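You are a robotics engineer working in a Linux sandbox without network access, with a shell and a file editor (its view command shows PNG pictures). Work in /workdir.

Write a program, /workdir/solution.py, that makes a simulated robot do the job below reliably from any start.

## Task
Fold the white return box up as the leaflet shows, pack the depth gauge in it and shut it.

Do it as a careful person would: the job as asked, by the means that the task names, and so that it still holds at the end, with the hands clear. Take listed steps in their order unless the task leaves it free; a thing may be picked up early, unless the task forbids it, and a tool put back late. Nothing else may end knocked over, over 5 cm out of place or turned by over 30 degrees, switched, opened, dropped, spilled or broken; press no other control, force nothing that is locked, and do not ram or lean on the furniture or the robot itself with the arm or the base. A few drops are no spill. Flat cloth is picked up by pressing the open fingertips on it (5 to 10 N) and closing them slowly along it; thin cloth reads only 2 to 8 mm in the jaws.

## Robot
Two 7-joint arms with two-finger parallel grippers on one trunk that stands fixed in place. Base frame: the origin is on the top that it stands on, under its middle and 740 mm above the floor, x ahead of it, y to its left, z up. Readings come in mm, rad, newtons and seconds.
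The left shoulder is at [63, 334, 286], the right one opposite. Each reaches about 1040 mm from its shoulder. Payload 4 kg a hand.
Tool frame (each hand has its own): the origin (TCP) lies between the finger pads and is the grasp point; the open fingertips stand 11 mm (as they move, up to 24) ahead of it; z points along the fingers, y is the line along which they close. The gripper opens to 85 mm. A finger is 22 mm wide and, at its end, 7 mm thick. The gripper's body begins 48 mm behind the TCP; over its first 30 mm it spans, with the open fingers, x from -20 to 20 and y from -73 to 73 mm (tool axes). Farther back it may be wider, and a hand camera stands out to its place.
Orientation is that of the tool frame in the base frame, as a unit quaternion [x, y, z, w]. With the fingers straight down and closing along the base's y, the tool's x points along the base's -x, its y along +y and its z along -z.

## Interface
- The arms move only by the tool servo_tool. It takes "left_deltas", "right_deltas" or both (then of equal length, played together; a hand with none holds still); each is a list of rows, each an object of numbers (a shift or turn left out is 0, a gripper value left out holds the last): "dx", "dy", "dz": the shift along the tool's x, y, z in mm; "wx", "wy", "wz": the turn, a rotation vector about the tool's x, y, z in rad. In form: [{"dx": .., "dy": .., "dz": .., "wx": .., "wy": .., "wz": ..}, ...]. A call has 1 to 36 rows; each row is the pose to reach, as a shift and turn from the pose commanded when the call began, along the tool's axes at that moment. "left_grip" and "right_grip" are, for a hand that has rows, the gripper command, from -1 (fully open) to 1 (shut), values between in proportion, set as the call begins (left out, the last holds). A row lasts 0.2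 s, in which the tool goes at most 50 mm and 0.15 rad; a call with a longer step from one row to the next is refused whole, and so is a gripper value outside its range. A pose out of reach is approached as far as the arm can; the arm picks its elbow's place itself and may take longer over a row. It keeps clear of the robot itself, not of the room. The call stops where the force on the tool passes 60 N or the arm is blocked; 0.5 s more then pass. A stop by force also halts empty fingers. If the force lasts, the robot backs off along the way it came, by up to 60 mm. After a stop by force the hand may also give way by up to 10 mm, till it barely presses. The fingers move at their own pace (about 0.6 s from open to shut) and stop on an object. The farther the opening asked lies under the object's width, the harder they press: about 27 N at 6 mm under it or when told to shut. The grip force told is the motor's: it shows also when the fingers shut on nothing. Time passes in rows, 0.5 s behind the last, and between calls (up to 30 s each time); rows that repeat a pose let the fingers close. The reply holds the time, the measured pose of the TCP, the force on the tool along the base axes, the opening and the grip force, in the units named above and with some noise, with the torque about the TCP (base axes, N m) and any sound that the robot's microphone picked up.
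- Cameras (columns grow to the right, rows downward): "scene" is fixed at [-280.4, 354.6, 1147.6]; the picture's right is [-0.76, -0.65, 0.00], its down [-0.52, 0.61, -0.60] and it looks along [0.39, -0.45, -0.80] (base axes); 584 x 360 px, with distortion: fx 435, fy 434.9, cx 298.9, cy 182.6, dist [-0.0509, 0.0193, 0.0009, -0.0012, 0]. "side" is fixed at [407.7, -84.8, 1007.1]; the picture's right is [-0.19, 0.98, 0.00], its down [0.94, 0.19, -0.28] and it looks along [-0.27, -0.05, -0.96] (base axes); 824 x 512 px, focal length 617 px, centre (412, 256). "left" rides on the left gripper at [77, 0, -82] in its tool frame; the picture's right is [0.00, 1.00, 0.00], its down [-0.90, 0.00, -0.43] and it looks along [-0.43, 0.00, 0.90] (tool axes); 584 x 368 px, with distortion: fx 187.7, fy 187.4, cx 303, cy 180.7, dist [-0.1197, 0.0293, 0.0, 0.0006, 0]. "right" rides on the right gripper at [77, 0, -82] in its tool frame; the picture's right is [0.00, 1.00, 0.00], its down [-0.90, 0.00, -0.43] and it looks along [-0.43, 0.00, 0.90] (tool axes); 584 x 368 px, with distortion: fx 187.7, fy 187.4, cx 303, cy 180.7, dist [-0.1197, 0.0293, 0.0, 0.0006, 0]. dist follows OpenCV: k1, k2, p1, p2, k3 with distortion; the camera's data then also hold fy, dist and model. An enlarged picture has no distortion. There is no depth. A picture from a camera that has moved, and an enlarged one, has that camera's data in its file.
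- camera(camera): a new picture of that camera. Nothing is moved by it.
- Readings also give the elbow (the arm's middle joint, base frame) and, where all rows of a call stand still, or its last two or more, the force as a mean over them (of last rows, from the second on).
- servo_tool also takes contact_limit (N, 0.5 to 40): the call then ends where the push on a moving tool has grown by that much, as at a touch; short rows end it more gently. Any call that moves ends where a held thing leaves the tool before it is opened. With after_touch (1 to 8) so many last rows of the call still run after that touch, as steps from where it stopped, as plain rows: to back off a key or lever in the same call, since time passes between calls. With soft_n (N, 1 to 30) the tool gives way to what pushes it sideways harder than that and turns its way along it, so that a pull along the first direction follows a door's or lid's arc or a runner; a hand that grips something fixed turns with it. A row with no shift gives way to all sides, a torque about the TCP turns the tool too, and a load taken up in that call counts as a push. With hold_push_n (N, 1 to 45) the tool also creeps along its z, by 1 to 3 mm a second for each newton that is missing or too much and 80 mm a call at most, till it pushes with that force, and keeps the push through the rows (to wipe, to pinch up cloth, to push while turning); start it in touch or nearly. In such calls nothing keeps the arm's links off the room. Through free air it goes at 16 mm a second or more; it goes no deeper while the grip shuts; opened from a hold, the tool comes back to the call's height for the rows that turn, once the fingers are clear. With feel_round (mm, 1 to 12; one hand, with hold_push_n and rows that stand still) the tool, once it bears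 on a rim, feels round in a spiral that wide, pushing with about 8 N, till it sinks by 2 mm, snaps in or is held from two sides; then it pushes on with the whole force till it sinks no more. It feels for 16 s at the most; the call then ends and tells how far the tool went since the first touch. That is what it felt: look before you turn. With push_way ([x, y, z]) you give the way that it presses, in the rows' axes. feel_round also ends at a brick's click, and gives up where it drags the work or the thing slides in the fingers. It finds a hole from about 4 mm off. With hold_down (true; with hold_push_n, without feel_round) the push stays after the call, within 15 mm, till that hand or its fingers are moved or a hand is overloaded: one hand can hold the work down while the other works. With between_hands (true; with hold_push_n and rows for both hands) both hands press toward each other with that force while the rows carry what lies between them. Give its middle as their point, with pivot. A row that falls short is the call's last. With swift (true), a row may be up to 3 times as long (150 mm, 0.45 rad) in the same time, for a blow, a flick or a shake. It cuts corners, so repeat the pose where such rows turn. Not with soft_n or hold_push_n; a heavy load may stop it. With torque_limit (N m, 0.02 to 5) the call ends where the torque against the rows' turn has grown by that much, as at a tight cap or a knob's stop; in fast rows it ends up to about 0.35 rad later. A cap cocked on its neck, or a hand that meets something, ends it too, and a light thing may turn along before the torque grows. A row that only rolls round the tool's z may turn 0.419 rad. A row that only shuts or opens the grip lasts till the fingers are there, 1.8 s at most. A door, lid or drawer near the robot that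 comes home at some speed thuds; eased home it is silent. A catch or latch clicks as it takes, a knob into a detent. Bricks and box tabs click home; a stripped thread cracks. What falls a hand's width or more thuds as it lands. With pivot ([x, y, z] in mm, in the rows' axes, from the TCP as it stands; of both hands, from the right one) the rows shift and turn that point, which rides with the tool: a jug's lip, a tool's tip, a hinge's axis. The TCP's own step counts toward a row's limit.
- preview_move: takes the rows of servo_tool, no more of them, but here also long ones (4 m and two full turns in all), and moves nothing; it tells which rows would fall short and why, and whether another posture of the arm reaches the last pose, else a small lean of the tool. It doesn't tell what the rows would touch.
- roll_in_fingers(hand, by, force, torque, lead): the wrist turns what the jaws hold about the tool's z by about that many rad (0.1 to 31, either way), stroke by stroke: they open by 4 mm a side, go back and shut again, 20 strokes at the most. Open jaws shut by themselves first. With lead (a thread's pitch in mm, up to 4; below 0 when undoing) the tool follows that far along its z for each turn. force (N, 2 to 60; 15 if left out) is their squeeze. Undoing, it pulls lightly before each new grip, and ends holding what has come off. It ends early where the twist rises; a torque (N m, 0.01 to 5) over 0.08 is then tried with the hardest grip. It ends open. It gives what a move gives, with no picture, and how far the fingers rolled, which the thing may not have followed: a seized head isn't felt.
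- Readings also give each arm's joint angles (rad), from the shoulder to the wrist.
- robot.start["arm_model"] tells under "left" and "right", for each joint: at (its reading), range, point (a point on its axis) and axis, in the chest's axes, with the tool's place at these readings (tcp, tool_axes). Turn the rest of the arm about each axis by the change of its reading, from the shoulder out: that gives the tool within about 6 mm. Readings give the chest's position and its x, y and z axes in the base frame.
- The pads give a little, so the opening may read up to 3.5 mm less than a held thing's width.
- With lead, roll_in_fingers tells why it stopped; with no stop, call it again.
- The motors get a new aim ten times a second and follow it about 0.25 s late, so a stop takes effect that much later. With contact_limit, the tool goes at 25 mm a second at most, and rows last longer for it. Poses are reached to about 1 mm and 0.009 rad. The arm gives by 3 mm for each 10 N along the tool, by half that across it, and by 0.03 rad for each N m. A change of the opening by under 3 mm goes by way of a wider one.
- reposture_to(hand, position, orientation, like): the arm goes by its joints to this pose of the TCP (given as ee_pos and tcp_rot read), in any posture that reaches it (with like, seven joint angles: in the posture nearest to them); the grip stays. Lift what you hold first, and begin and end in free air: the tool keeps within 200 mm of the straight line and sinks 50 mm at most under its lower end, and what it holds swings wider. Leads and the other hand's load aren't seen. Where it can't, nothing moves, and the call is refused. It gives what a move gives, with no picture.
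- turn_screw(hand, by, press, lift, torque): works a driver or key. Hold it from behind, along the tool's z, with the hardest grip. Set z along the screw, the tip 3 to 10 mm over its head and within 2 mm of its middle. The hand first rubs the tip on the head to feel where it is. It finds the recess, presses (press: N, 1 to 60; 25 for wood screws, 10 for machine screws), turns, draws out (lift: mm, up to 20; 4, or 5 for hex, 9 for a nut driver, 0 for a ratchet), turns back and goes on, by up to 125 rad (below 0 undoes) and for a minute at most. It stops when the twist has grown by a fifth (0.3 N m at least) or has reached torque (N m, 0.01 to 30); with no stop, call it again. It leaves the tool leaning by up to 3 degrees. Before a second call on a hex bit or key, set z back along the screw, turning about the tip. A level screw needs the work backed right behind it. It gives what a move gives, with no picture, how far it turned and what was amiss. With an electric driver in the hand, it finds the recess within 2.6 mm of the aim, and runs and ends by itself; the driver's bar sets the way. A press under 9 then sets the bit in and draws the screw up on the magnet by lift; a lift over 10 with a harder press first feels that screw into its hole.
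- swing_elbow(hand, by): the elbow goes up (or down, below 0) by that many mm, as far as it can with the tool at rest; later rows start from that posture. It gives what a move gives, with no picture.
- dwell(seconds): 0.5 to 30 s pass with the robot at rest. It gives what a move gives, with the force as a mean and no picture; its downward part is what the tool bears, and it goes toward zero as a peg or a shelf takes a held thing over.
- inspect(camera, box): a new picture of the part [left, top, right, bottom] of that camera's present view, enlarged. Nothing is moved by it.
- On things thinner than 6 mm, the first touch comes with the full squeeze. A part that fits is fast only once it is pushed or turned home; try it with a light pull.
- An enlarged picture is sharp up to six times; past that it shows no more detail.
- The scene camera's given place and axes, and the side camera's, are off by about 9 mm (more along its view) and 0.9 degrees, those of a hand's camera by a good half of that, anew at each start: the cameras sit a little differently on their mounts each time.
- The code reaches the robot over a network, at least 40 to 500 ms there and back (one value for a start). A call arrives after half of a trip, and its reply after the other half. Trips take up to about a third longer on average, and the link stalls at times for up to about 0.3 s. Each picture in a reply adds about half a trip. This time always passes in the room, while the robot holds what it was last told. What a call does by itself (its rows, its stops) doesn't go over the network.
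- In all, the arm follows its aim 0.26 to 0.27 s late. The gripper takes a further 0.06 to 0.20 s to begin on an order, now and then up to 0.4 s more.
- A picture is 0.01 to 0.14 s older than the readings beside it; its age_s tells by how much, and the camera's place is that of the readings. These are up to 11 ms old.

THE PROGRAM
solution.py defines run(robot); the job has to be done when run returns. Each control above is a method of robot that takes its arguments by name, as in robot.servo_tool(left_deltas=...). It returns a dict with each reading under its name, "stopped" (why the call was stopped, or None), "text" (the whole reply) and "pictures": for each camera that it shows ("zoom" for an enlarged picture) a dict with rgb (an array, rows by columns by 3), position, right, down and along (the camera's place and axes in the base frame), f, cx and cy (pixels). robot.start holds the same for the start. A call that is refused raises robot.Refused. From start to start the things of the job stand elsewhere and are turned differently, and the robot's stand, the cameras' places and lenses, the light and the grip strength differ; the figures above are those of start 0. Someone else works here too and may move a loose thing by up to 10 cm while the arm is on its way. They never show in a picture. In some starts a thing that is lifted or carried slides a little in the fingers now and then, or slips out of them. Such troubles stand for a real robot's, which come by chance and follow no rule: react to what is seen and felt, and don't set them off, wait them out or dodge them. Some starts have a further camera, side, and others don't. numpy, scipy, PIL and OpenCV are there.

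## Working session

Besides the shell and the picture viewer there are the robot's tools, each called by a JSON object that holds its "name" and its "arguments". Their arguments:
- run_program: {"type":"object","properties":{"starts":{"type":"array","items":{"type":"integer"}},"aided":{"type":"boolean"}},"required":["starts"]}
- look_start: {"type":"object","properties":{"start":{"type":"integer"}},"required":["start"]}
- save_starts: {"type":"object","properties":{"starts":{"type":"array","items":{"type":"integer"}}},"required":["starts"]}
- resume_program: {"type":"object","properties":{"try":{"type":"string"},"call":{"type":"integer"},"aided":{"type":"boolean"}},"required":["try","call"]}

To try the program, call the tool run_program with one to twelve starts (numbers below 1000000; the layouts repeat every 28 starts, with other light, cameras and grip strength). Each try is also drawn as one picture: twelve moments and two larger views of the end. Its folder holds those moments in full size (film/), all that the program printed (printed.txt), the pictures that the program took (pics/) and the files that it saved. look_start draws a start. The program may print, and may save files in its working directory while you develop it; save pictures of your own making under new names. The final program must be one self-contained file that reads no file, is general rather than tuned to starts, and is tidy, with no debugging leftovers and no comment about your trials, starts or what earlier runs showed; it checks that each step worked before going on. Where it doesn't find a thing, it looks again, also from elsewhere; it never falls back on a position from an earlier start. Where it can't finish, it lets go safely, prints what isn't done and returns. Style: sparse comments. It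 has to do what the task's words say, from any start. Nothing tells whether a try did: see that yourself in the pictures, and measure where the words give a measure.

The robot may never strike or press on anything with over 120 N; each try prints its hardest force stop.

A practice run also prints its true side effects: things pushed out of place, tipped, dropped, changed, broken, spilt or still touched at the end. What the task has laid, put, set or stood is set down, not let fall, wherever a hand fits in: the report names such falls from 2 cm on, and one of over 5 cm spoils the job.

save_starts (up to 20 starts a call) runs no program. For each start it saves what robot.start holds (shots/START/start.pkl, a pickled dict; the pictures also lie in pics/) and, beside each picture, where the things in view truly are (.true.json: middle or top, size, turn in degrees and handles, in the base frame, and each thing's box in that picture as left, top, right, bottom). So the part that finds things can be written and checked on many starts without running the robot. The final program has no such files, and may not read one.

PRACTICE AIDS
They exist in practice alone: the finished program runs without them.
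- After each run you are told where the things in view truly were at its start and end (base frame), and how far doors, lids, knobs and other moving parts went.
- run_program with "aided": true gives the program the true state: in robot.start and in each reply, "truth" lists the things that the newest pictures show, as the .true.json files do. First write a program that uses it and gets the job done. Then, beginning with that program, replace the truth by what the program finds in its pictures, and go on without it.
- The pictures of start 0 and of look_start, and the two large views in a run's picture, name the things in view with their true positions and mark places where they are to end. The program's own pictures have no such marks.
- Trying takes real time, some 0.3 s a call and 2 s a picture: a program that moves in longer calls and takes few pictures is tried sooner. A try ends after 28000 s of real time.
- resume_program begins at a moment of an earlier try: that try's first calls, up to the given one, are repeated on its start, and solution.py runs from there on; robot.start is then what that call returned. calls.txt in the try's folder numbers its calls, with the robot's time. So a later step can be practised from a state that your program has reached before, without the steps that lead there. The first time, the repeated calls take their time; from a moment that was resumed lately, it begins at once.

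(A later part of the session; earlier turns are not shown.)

View /workdir/v/a.png

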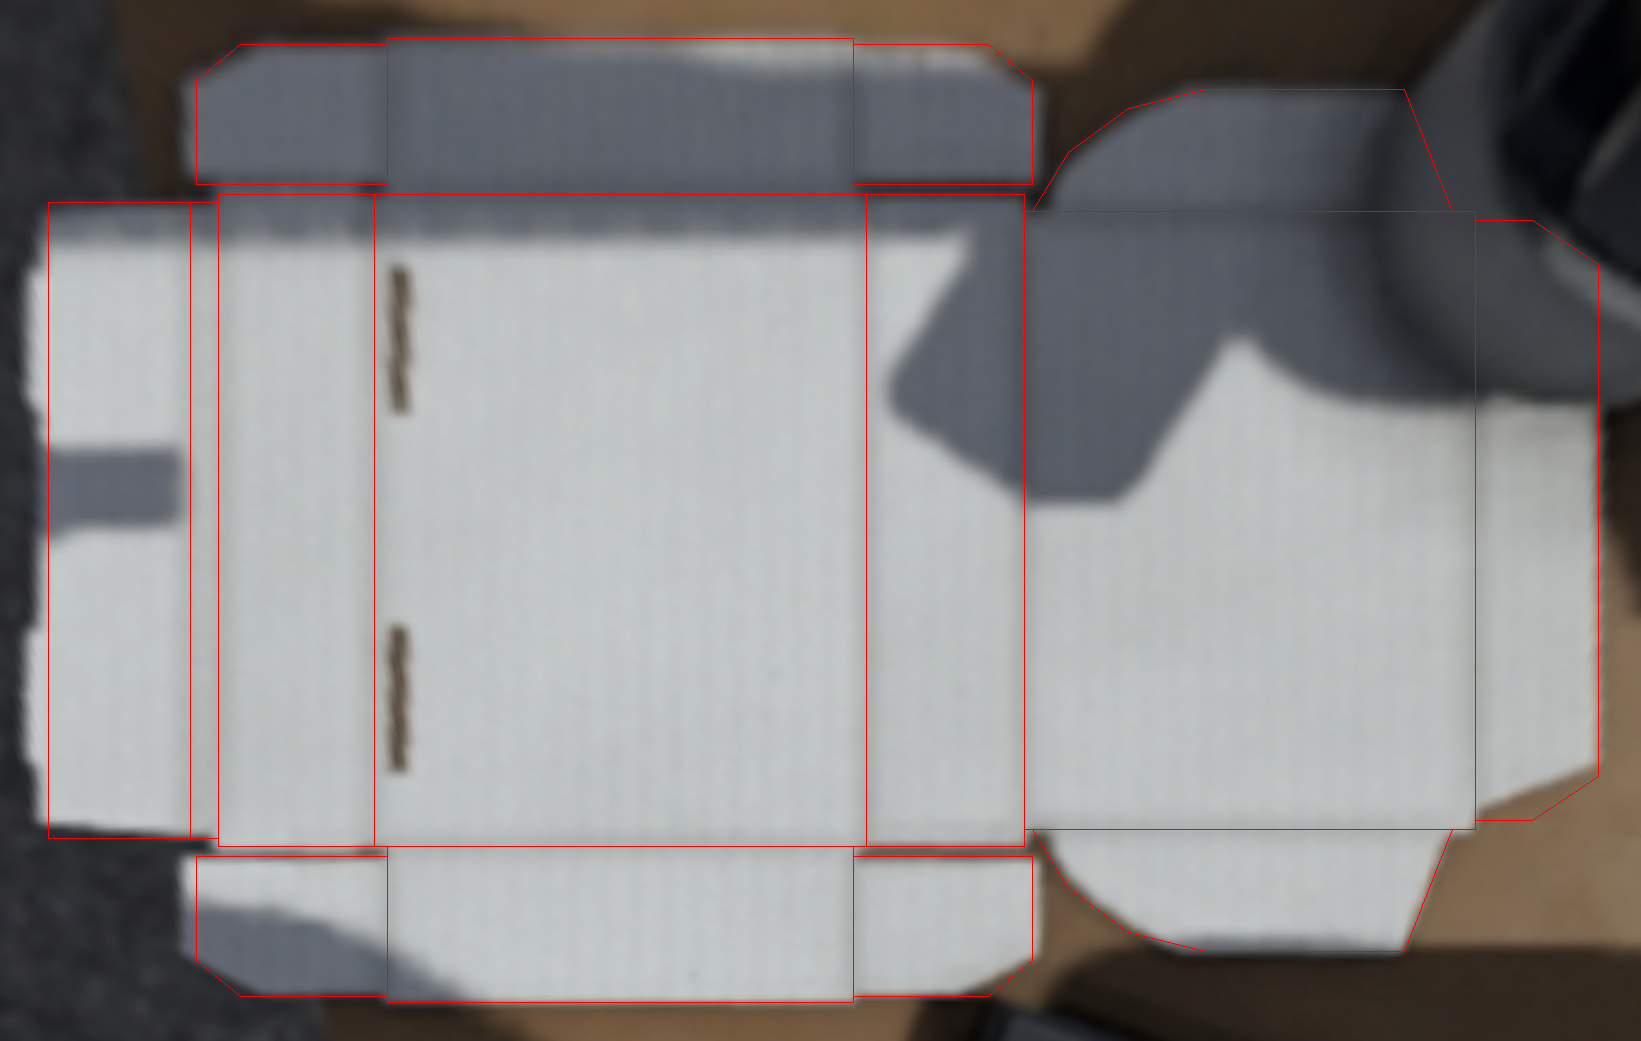

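```bash
cd /workdir; ls; ls src dev; wc -l src/* dev/*; cat src/a_base.py
```

```text
an1.py
cam.py
dev
dv.py
lay.py
mont.py
pics
pics.py
runs
shots
solution.py
src
start0
t1.py
v
dev:
d1.py
e1.py
e10.py
e11.py
e12.py
e13.py
e14.py
e15.py
e16.py
e17.py
e18.py
e19.py
e2.py
e20.py
e21.py
e22.py
e23.py
e24.py
e25.py
e3.py
e4.py
e5.py
e6.py
e7.py
e8.py
e9.py
lib0.py

src:
a_base.py
b_card.py
c_eyes.py
  229 src/a_base.py
   91 src/b_card.py
  163 src/c_eyes.py
   33 dev/d1.py
   20 dev/e1.py
   21 dev/e10.py
   18 dev/e11.py
   21 dev/e12.py
   27 dev/e13.py
   19 dev/e14.py
   43 dev/e15.py
   27 dev/e16.py
   14 dev/e17.py
   54 dev/e18.py
   32 dev/e19.py
   29 dev/e2.py
   27 dev/e20.py
   26 dev/e21.py
   34 dev/e22.py
   27 dev/e23.py
   20 dev/e24.py
   27 dev/e25.py
   22 dev/e3.py
   19 dev/e4.py
   35 dev/e5.py
   16 dev/e6.py
   31 dev/e7.py
   15 dev/e8.py
   22 dev/e9.py
  166 dev/lib0.py
 1328 total
"""Fold the white return box, pack the depth gauge in it and shut it.

Lengths are mm, angles degrees, forces N. The box frame has its origin under the middle of the
floor panel, X toward the right side and Y toward the lid.
"""
import itertools

import cv2
import numpy as np
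from scipy import ndimage
from scipy.spatial.transform import Rotation

HANDS = ('left', 'right')
OTHER = {'left': 'right', 'right': 'left'}


class Setback(Exception):
    """A step did not work and may be tried again."""


class GiveUp(Exception):
    """The job cannot be finished."""


# ---------------------------------------------------------------- geometry

def vec(*v):
    return np.array(v, float)


def norm(v):
    return np.linalg.norm(v, axis=-1)


def unit(v):
    return v / np.maximum(norm(v), 1e-9)[..., None]


def cs(deg):
    return np.cos(np.radians(deg)), np.sin(np.radians(deg))


def wrap(deg):
    return (deg + 180) % 360 - 180


def bearing(v):
    return np.degrees(np.arctan2(v[..., 1], v[..., 0]))


def rot(v):
    return Rotation.from_rotvec(v).as_matrix()


def rot_log(R):
    return Rotation.from_matrix(R).as_rotvec()


def rot_z(deg):
    c, s = cs(np.asarray(deg, float))
    o = np.zeros_like(c)
    return np.stack([c, -s, o, s, c, o, o, o, o + 1], -1).reshape(c.shape + (3, 3))


def tool(heading, lean=(0, 0)):
    """Fingers down, the camera toward heading, the hand leaning toward +x and +y by lean."""
    z = unit(vec(-np.tan(np.radians(lean[0])), -np.tan(np.radians(lean[1])), -1))
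    x = vec(*cs(heading), 0)
    x = unit(x - z * (x @ z))
    return np.stack([x, np.cross(z, x), z], 1)


def finger_reach(opening):
    return 24.1 - 55 * (1 - np.sqrt(1 - ((opening / 2 - 5) / 57.15) ** 2))


def tip_at(point, R, offset=(0, 0, 24)):
    """The tool pose that puts the given point of the fingers on point."""
    return np.asarray(point, float) - R @ vec(*offset), R


def raised(pose, dz):
    return pose[0] + vec(0, 0, dz), pose[1]


def place_pose(place, pose):
    """A pose in the box frame, seen from the base; place is (x, y, yaw), or an array of them."""
    B = rot_z(place[..., 2])
    return B @ pose[0] + place * vec(1, 1, 0), B @ pose[1]


# ---------------------------------------------------------------- arms

UPPER_ARM, FOREARM, WRIST = 420.8, 314.3, 309.5
HAND_BALLS = vec((0, 0, 5, 20), (0, 42, -45, 30), (0, -42, -45, 30), (0, 0, -100, 45), (77, 0, -90, 33),
                 (-55, 0, -115, 28), (0, 0, -170, 45), (0, 0, -240, 45), (0, 0, -WRIST, 52))
FOOT = 47


class Arms:
    def __init__(self, robot):
        self.robot = robot
        self.state = robot.start
        chest = vec(*robot.start['chest position'])
        self.shoulder = {}
        for h in HANDS:
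            points = robot.start['arm_model'][h]['point']
            self.shoulder[h] = chest + vec(*points[0][:2], points[1][2])
        self.feet = vec((0, 0), *(s[:2] for s in self.shoulder.values()))
        self.aim = {h: self.pose(h) for h in HANDS}
        self.opening = {h: 85 for h in HANDS}

    def note(self, reply):
        if 'left_ee_pos' in reply:
            self.state = reply
        return reply

    def pose(self, h):
        return vec(*self.state[h + '_ee_pos']), Rotation.from_quat(self.state[h + '_tcp_rot']).as_matrix()

    def force(self, h):
        return vec(*self.state.get(h + '_mean force', self.state[h + '_contact_force']))

    def gap(self, h):
        return self.state[h + '_opening']

    def dwell(self, seconds):
        self.note(self.robot.dwell(seconds=seconds))

    def deltas(self, h, poses):
        p0, R0 = self.aim[h]
        return [dict(zip(('dx', 'dy', 'dz', 'wx', 'wy', 'wz'), map(float, (*R0.T @ (p - p0), *rot_log(R0.T @ R)))))
                for p, R in poses]

    def move(self, paths, step=45, turn=0.14, hold=0, grip=None, **options):
        """Play the hands' lists of poses together; raises Setback where they are stopped or fall short."""
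        count = max(map(len, paths.values()))
        paths = {h: [self.aim[h]] + p + p[-1:] * (count - len(p)) for h, p in paths.items()}
        rows = {h: [] for h in paths}
        for i in range(count):
            legs = {h: (p[i + 1][0] - p[i][0], rot_log(p[i][1].T @ p[i + 1][1])) for h, p in paths.items()}
            n = int(np.ceil(max(max(norm(d) / step, norm(w) / turn, 1e-3) for d, w in legs.values())))
            for h, (d, w) in legs.items():
                rows[h] += [(paths[h][i][0] + d * k / n, paths[h][i][1] @ rot(w * k / n)) for k in range(1, n + 1)]
        for h in rows:
            rows[h] += rows[h][-1:] * hold
        self.opening.update(grip or {})
        total = len(next(iter(rows.values())))
        for part in np.array_split(np.arange(total), -(-total // 36)):
            args = dict(options)
            for h in rows:
                args[h + '_deltas'] = self.deltas(h, [rows[h][k] for k in part])
                args[h + '_grip'] = float(np.clip(1 - self.opening[h] / 42.5, -1, 1))
            reply = self.note(self.robot.servo_tool(**args))
            for h in rows:
                self.aim[h] = rows[h][part[-1]]
            if reply['stopped'] or 'out of reach' in reply['text']:
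                for h in rows:
                    self.aim[h] = self.pose(h)
                raise Setback(reply['stopped'] or 'a pose was out of reach')
        return reply

    def settle(self, *hands):
        """In free air, take the measured pose as the commanded one."""
        for h in hands:
            self.aim[h] = self.pose(h)

    def balls(self, h, p, R):
        """Spheres (centres, radii) that cover the hand and the arm with its elbow up."""
        hand = p[..., None, :] + HAND_BALLS[:, :3] @ np.swapaxes(R, -1, -2)
        S, wrist = self.shoulder[h], hand[..., -1, :]
        span = np.clip(norm(wrist - S), 150, 730)[..., None]
        u = unit(wrist - S)
        along = (UPPER_ARM ** 2 - FOREARM ** 2 + span ** 2) / (2 * span)
        elbow = S + u * along + unit(vec(0, 0, 1) - u * u[..., 2:]) * np.sqrt(np.maximum(UPPER_ARM ** 2 - along ** 2, 0))
        links = [wrist + (elbow - wrist) * t for t in (.25, .5, .75, 1)] + [elbow + (S - elbow) * t for t in (.25, .5, .75, 1)]
        return np.concatenate([hand, np.stack(links, -2)], -2), np.r_[HAND_BALLS[:, 3], [50] * 8]

    def roll(self, h, p, R):
        """The camera's heading round the tool, counted from the way the arm reaches out."""
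        x, z = R[..., 0], R[..., 2]
        level = x - (z - vec(0, 0, 1)) * x[..., 2:] / (z[..., 2:] - 1)
        return wrap(bearing(level) - bearing(p - z * WRIST - self.shoulder[h]))

    def ease(self, h, p, R):
        """How far (about mm) a pose is from the arm's limits and the robot's own feet."""
        centres, radii = self.balls(h, p, R)
        wrist, elbow = centres[..., 8, :], centres[..., 12, :]
        span = norm(wrist - self.shoulder[h])
        bend = np.degrees(np.arccos(np.clip(np.sum(unit(wrist - elbow) * R[..., 2], -1), -1, 1)))
        feet = norm(centres[..., :9, None, :2] - self.feet).min(-1) - radii[:9] - FOOT - 8
        return np.min([span - 245, 715 - span, 2.5 * (113 - bend), 1.5 * (172 - abs(self.roll(h, p, R))), feet.min(-1)], 0)

    def apart(self, poses, skip=0):
        """The clearance between the two arms; skip leaves out so many spheres of both hands."""
        (a, ra), (b, rb) = (self.balls(h, *poses[h]) for h in HANDS)
        gaps = norm(a[..., :, None, :] - b[..., None, :, :]) - ra[:, None] - rb
        gaps[..., :skip, :skip] = 1e3
        return gaps.min((-1, -2))

    def swing(self, h, start, goal, count):
        """Poses along an arc round the shoulder that never rolls the wrist through its stop."""
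        S, ends = self.shoulder[h], []
        for p, R in (start, goal):
            lean = np.cross(vec(0, 0, -1), R[:, 2])
            lean = unit(lean) * np.arcsin(min(1, norm(lean)))
            heading = bearing(rot(-lean) @ R[:, 0])
            out = bearing(p - R[:, 2] * WRIST - S)
            ends.append(vec(norm((p - S)[:2]), bearing(p - S), p[2], *lean[:2], out + wrap(heading - out)))
        if start is self.aim[h]:
            q = self.state[h + '_joint angles']
            wound = np.degrees(q[6] + q[4] * np.cos(q[5])) * (-1 if h == 'left' else 1)
            ends[0][5] += 360 * np.round((wound - self.roll(h, *start)) / 360)
        poses = []
        for t in np.linspace(0, 1, count + 1)[1:]:
            r, a, z, lx, ly, heading = ends[0] + (ends[1] - ends[0]) * t
            poses.append((vec(*(S[:2] + r * vec(*cs(a))), z), rot(vec(lx, ly, 0)) @ tool(heading)))
        return poses

    def straighten(self, h, pose):
        """Take the pose in the plain posture with the elbow up."""
        side = -1 if h == 'left' else 1
        out, roll = np.radians(bearing(pose[0] - self.shoulder[h])), np.radians(self.roll(h, *pose))
        try:
            self.note(self.robot.reposture_to(hand=h, position=pose[0].tolist(), like=[side * out, .2, 0, 1.5, 0, 1.4, side * roll],
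                                              orientation=Rotation.from_matrix(pose[1]).as_quat().tolist()))
        except self.robot.Refused:
            self.move({h: self.swing(h, self.aim[h], pose, 8)}, hold=2)
        self.settle(h)
```

```bash
cd /workdir; cat src/b_card.py; cat src/c_eyes.py
```

```text
# ---------------------------------------------------------------- the card

CARD = 3.0
HALF_X, HALF_Y, WALL = 81.5, 61.5, 39.0
EAR_Y, TOP_Y, INNER_Y, INNER_END = 58.2, 100.5, 107.4, 143.0
LID_Y, FLAP_Y, WING_X, WING = 101.0, 213.7, 77.2, 30.5
BACK = LID_Y - HALF_Y
SIDES = {-1: 'left', 1: 'right'}


def panels():
    """name: (parent, outline when flat); the first edge of an outline is its hinge."""
    def across(*half):
        return [(-half[0][0], half[0][1]), *half, *[(-x, y) for x, y in half[:0:-1]]]

    table = {
        'floor': (None, across((HALF_X, -HALF_Y), (HALF_X, HALF_Y))),
        'front': ('floor', across((HALF_X, -HALF_Y), (HALF_X, -TOP_Y))),
        'top': ('front', across((79.5, -TOP_Y), (79.5, -INNER_Y))),
        'inner': ('top', across((79.5, -INNER_Y), (79.5, -INNER_END))),
        'back': ('floor', across((HALF_X, HALF_Y), (HALF_X, LID_Y))),
        'lid': ('back', across((WING_X, LID_Y), (WING_X, FLAP_Y))),
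        'flap': ('lid', across((75, FLAP_Y), (75, 228), (64, 244.5))),
    }
    right = {
        'side': ('floor', [(HALF_X, -EAR_Y), (HALF_X, EAR_Y), (120.5, EAR_Y), (120.5, -EAR_Y)]),
        'front ear': ('side', [(84, -EAR_Y), (119, -EAR_Y), (119, -95), (110, -106), (84, -106)]),
        'back ear': ('side', [(84, EAR_Y), (119, EAR_Y), (119, 92), (110, 103), (84, 103)]),
        'wing': ('lid', [(WING_X, 103), (WING_X, 208), (107.7, 196), (107.7, 146), (103, 127), (92, 112)]),
    }
    for sx, side in SIDES.items():
        for name, (parent, outline) in right.items():
            table[f'{side} {name}'] = (f'{side} side' if parent == 'side' else parent, [(sx * x, y) for x, y in outline])
    return {name: (parent, vec(*outline)) for name, (parent, outline) in table.items()}


class Card:
    """The blank as hinged slabs, with points along their rims to match with pictures."""

    def __init__(self):
        self.panels = panels()
        self.names = list(self.panels)
        self.slabs, self.axes, rim = [], [], []
        for i, (name, (parent, outline)) in enumerate(self.panels.items()):
            ends = np.roll(outline, -1, 0)
            ways = unit(ends - outline)
            out = ways[:, ::-1] * vec(1, -1)
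            out *= np.sign(np.sum(out * (outline - outline.mean(0)), 1))[:, None]
            hinges = [o[:2] for n, (p, o) in self.panels.items() if p == name or (n == name and parent)]
            folded = [any(abs((h - a) @ o).max() < 0.1 for h in hinges) for a, o in zip(outline, out)]
            self.slabs.append((np.r_[np.c_[out, np.zeros(len(out))], [(0, 0, 1), (0, 0, -1)]],
                               np.r_[np.sum(out * outline, 1), CARD, 0], np.r_[folded, 1, 1]))
            self.axes.append(np.cross(vec(*-out[0], 0), vec(0, 0, 1)))
            for a, b, way in zip(outline, ends, ways):
                count = int(norm(b - a) / 6)
                rim += [(i, *(a + (b - a) * (k + .5) / count), z, *way, 0) for k in range(count) for z in (0, CARD)]
        rim = vec(*rim)
        self.owner, self.rim, self.ways = rim[:, 0].astype(int), rim[:, 1:4], rim[:, 4:]

    def frames(self, place, folds):
        """Each panel's turn and shift from the flat blank to the base frame."""
        done = {None: (rot_z(place[2]), vec(*place[:2], 0))}
        for (name, (parent, outline)), axis in zip(self.panels.items(), self.axes):
            R, t = done[parent]
            Q, hinge = rot(axis * np.radians(folds.get(name, 0))), vec(*outline[0], CARD / 2)
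            done[name] = R @ Q, t + R @ (hinge - Q @ hinge)
        return np.array([done[n][0] for n in self.names]), np.array([done[n][1] for n in self.names])

    def rim_points(self, frames, pick):
        R, t = (f[self.owner[pick]] for f in frames)
        return np.einsum('nij,nj->ni', R, self.rim[pick]) + t, np.einsum('nij,nj->ni', R, self.ways[pick])

    def corners(self, folds):
        return np.concatenate([np.c_[o, np.full(len(o), CARD / 2)] @ R.T + t
                               for (_, o), R, t in zip(self.panels.values(), *self.frames(vec(0, 0, 0), folds))])

    def cast(self, frames, eye, targets):
        """Along rays from the eye: the share of the way to the first panel, and whether it is white there."""
        rays = (targets - eye).reshape(-1, 3)
        depth, white = np.full(len(rays), np.inf), np.zeros(len(rays))
        for (normals, offsets, colour), R, t in zip(self.slabs, *frames):
            normals = normals @ R.T
            rate = rays @ normals.T
            reach = (offsets + normals @ (t - eye)) / np.where(rate == 0, 1e-9, rate)
            entries = np.where(rate < 0, reach, -np.inf)
            entry = entries.max(1)
            hit = (entry < np.where(rate >= 0, reach, np.inf).min(1)) & (entry > 0) & (entry < depth)
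            depth[hit], white[hit] = entry[hit], colour[entries[hit].argmax(1)]
        return depth.reshape(targets.shape[:-1]), white.reshape(targets.shape[:-1])


# ---------------------------------------------------------------- seeing

class View:
    """One picture of a hand's camera, in colour measures that shadows hardly change."""

    def __init__(self, picture, hand, eyes):
        self.picture, self.hand, self.eyes = picture, hand, eyes
        self.axes = vec(picture['right'], picture['down'], picture['along'])
        rgb = picture['rgb'].astype('f4')
        soft = cv2.GaussianBlur(rgb, (0, 0), 0.8)
        logs = np.log(soft + 3)
        hue = logs[..., 0] - logs[..., 2]
        if hand not in eyes.brown:
            lit = hue[soft.max(2) > 45]
            eyes.brown[hand] = np.median(lit[lit > np.percentile(lit, 96) - 0.12])
        brown = eyes.brown[hand]
        self.hue = hue - brown
        self.light = soft.mean(2)
        self.green = logs[..., 1] - (logs[..., 0] + logs[..., 2]) / 2
        self.pale = (rgb[..., 1] + rgb[..., 2]) / 2 - rgb[..., 0] * (np.exp(-brown) + np.exp(0.06 - brown / 2)) / 2
        self.wood = np.clip((self.hue + 0.3) / 0.1, 0, 1) * (abs(self.green - 0.06) < 0.16)
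        self.white = np.clip((-0.28 - self.hue) / 0.1, 0, 1) * np.clip((self.light - 40) / 25, 0, 1)

    def eye(self):
        return vec(*self.picture['position']) + self.eyes.mount[self.hand][:3] @ self.axes

    def project(self, points, mount=None):
        c, m = self.picture, self.eyes.mount[self.hand] if mount is None else mount
        q = ((points - vec(*c['position'])) @ self.axes.T - m[:3]) @ rot(np.radians(m[3:]))
        z = np.maximum(q[..., 2], 1e-3)
        x, y = q[..., 0] / z, q[..., 1] / z
        r2 = np.minimum(x * x + y * y, 6)
        k1, k2, p1, p2, k3 = c.get('dist') or [0] * 5
        k = 1 + k1 * r2 + k2 * r2 ** 2 + k3 * r2 ** 3
        uv = np.stack([c['f'] * (x * k + 2 * p1 * x * y + p2 * (r2 + 2 * x * x)) + c['cx'],
                       c.get('fy', c['f']) * (y * k + 2 * p2 * x * y + p1 * (r2 + 2 * y * y)) + c['cy']], -1)
        return np.where((r2 < 6)[..., None], uv, -1e3)

    def read(self, layer, uv):
        uv = (uv - 0.5).astype('f4')
        return cv2.remap(layer.astype('f4', copy=False), uv[..., 0], uv[..., 1], cv2.INTER_LINEAR)

    def plan(self, layer, grid):
        return self.read(layer, self.project(grid))


def ground(centre, half, cell, z=0.0):
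    x, y = (centre[k] + np.arange(-half[k], half[k] + 1e-6, cell) for k in (0, 1))
    return np.stack(np.broadcast_arrays(x[:, None], y[None, :], z), -1)


def best_match(layers, patterns, grid, turns):
    """Slide and turn the patterns over the layers; gives (score, x, y, turn) of the best fit."""
    best, mid = (-np.inf,), (len(patterns[0]) - 1) // 2
    layers = [cv2.copyMakeBorder(a.astype('f4'), mid, mid, mid, mid, cv2.BORDER_CONSTANT) for a in layers]
    for turn in turns:
        M = cv2.getRotationMatrix2D((mid, mid), float(turn), 1)
        score = sum(cv2.matchTemplate(a, cv2.warpAffine(p.astype('f4'), M, p.shape), cv2.TM_CCORR)
                    for a, p in zip(layers, patterns))
        at = np.unravel_index(score.argmax(), score.shape)
        best = max(best, (float(score[at]), *grid[at][:2], float(turn)))
    return best


def rim_pattern(mask, width):
    """Weights that sum to one just inside the mask, and to minus one just outside."""
    inside = mask & (ndimage.distance_transform_edt(mask) <= width)
    outside = ~mask & (ndimage.distance_transform_edt(~mask) <= width)
    return inside / max(inside.sum(), 1) - outside / max(outside.sum(), 1)


class Eyes:
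    PROFILE = np.arange(-4, 4.1, 0.5)

    def __init__(self, arms):
        self.arms, self.card, self.brown = arms, Card(), {}
        self.mount = {h: np.zeros(6) for h in HANDS}
        self.certainty = np.diag(np.tile(vec(4, 4, 5, .5, .5, .5), 2) ** -2)

    def look(self, h):
        return View(self.arms.note(self.arms.robot.camera(camera=h))['pictures'][h], h, self)

    def search(self, views, place, folds, half, turns, cell=4):
        """The box's rough place, within half of the given one; gives its score too."""
        frames = self.card.frames(place, folds)
        patch, grid = ground(place, (280, 280), cell), ground(place, (half + 280, half + 280), cell)
        layers = [v.plan(v.white - v.wood, grid) / 2 / len(views) for v in views]
        patterns = [rim_pattern(np.isfinite(self.card.cast(frames, v.eye(), patch)[0]), 14 / cell) for v in views]
        if not any(folds.values()):
            layers, patterns = [np.clip(sum(layers) * len(views), -.5, .5)], patterns[:1]
        score, x, y, turn = best_match(layers, patterns, grid, turns)
        return vec(x, y, wrap(place[2] + turn)), score

    def match_rim(self, view, frames, span):
        """For the rim points in view: their indices, pixels, normals, and the shift to the edge seen there."""
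        card, eye = self.card, view.eye()
        points, ways = card.rim_points(frames, slice(None))
        across = unit(np.cross(ways, points - eye))
        uv = view.project(points)
        normal = unit(view.project(points + ways * .5) - uv)[:, ::-1] * vec(1, -1)
        rate = np.sum((view.project(points + across * .1) - uv) * normal, 1) * 10
        size = vec(*view.pale.shape[::-1])
        pick = np.flatnonzero(((uv > 8) & (uv < size - 8)).all(1) & (abs(rate) > 0.1))
        fan = lambda pixels: points[pick, None] + (across[pick] / rate[pick, None])[:, None] * pixels[:, None]
        depth, white = card.cast(frames, eye, fan(vec(-.2, .2)))
        pick = pick[(white[:, 0] != white[:, 1]) & (depth.min(1) > 0.985)]
        if not len(pick):
            return pick, uv[pick], normal[pick], np.zeros(0), np.zeros(0, bool)
        fine = card.cast(frames, eye, fan(np.arange(-6.125, 6.2, .25)))[1]
        model = ndimage.gaussian_filter1d((fine[:, 1:] + fine[:, :-1]) / 2, 3.2, axis=1)[:, 8:-8:2]
        model -= model.mean(1, keepdims=True)
        power = np.maximum(np.sum(model ** 2, 1), 1e-6)[:, None]
        lines = uv[pick, None] + normal[pick, None] * np.arange(-4 - span, 4.1 + span, .5)[:, None]
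        pale, hue = (np.lib.stride_tricks.sliding_window_view(view.read(a, lines), 17, 1) for a in (view.pale, view.hue))
        gain = np.einsum('nsk,nk->ns', pale, model) / power
        likeness = gain * np.sqrt(power / (17 * pale.var(2) + 17 * 2 ** 2))
        likeness[(np.einsum('nsk,nk->ns', hue, model) / power > -0.22) | (gain < 10)] = 0
        rows, k = np.arange(len(pick)), np.clip(likeness.argmax(1), 1, likeness.shape[1] - 2)
        a, b, c = (likeness[rows, k + d] for d in (-1, 0, 1))
        shift = (k + np.clip((a - c) / np.minimum(2 * (a - 2 * b + c), -1e-6), -.5, .5)) / 2 - span
        return pick, uv[pick], normal[pick], shift, (b > 0.85) & (b >= a) & (b >= c) & (np.minimum(a, c) > 0)

    def refine(self, views, place, folds, loose=None, learn=False):
        """Fit the box's place, the loose hinges {name: spread} and the cameras' mounts to the edges seen."""
        loose, card, before = loose or {}, self.card, dict(self.mount)
        x0 = np.r_[self.mount['left'], self.mount['right'], place, [folds.get(n, 0) for n in loose]]
        prior = np.diag(np.r_[np.zeros(12), vec(30, 30, 10, *loose.values()) ** -2])
        prior[:12, :12] = self.certainty
        frames_of = lambda x: card.frames(x[12:15], {**folds, **dict(zip(loose, x[15:]))})
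        mount_of = lambda x, v: x[:6] if v.hand == 'left' else x[6:12]
        x = x0.copy()
        for span in (8, 5, 3, 2, 2):
            self.mount = {'left': x[:6], 'right': x[6:12]}
            found = [self.match_rim(v, frames_of(x), span) for v in views]
            trials = [x] + list(x + 0.01 * np.eye(len(x)))
            frames = [frames_of(y) if k == 0 or k > 12 else None for k, y in enumerate(trials)]
            J, r = [], []
            for v, (pick, _, normal, shift, good) in zip(views, found):
                along = np.array([np.sum(v.project(card.rim_points(f or frames[0], pick[good])[0], mount_of(y, v)) * normal[good], 1)
                                  for y, f in zip(trials, frames)])
                J.append((along[1:] - along[0]).T / 0.01)
                r.append(shift[good])
            J, r, dx = np.concatenate(J), np.concatenate(r), np.zeros(len(x))
            for width in span * vec(1, .6, .4, .25):
                w = 1 / (1 + ((r - J @ dx) / width) ** 2) ** 2
                information = J.T * w @ J + prior
                dx = np.linalg.solve(information, J.T * w @ r + prior @ (x0 - x))
            x = x + dx
        close = np.sum(abs(r - J @ dx) < 1)
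        fit = Fit(x[12:15], {**folds, **dict(zip(loose, x[15:]))}, close / max(1, sum(len(f[0]) for f in found)), close,
                  np.sqrt(np.diag(np.linalg.inv(information)))[12:])
        self.mount = before
        if learn and fit.share > 0.3:
            self.mount = {'left': x[:6], 'right': x[6:12]}
            self.certainty = np.linalg.inv(np.linalg.inv(information)[:12, :12])
        return fit


class Fit:
    def __init__(self, place, folds, share, count, spread):
        self.place, self.folds, self.share, self.count, self.spread = place, folds, share, count, spread
```

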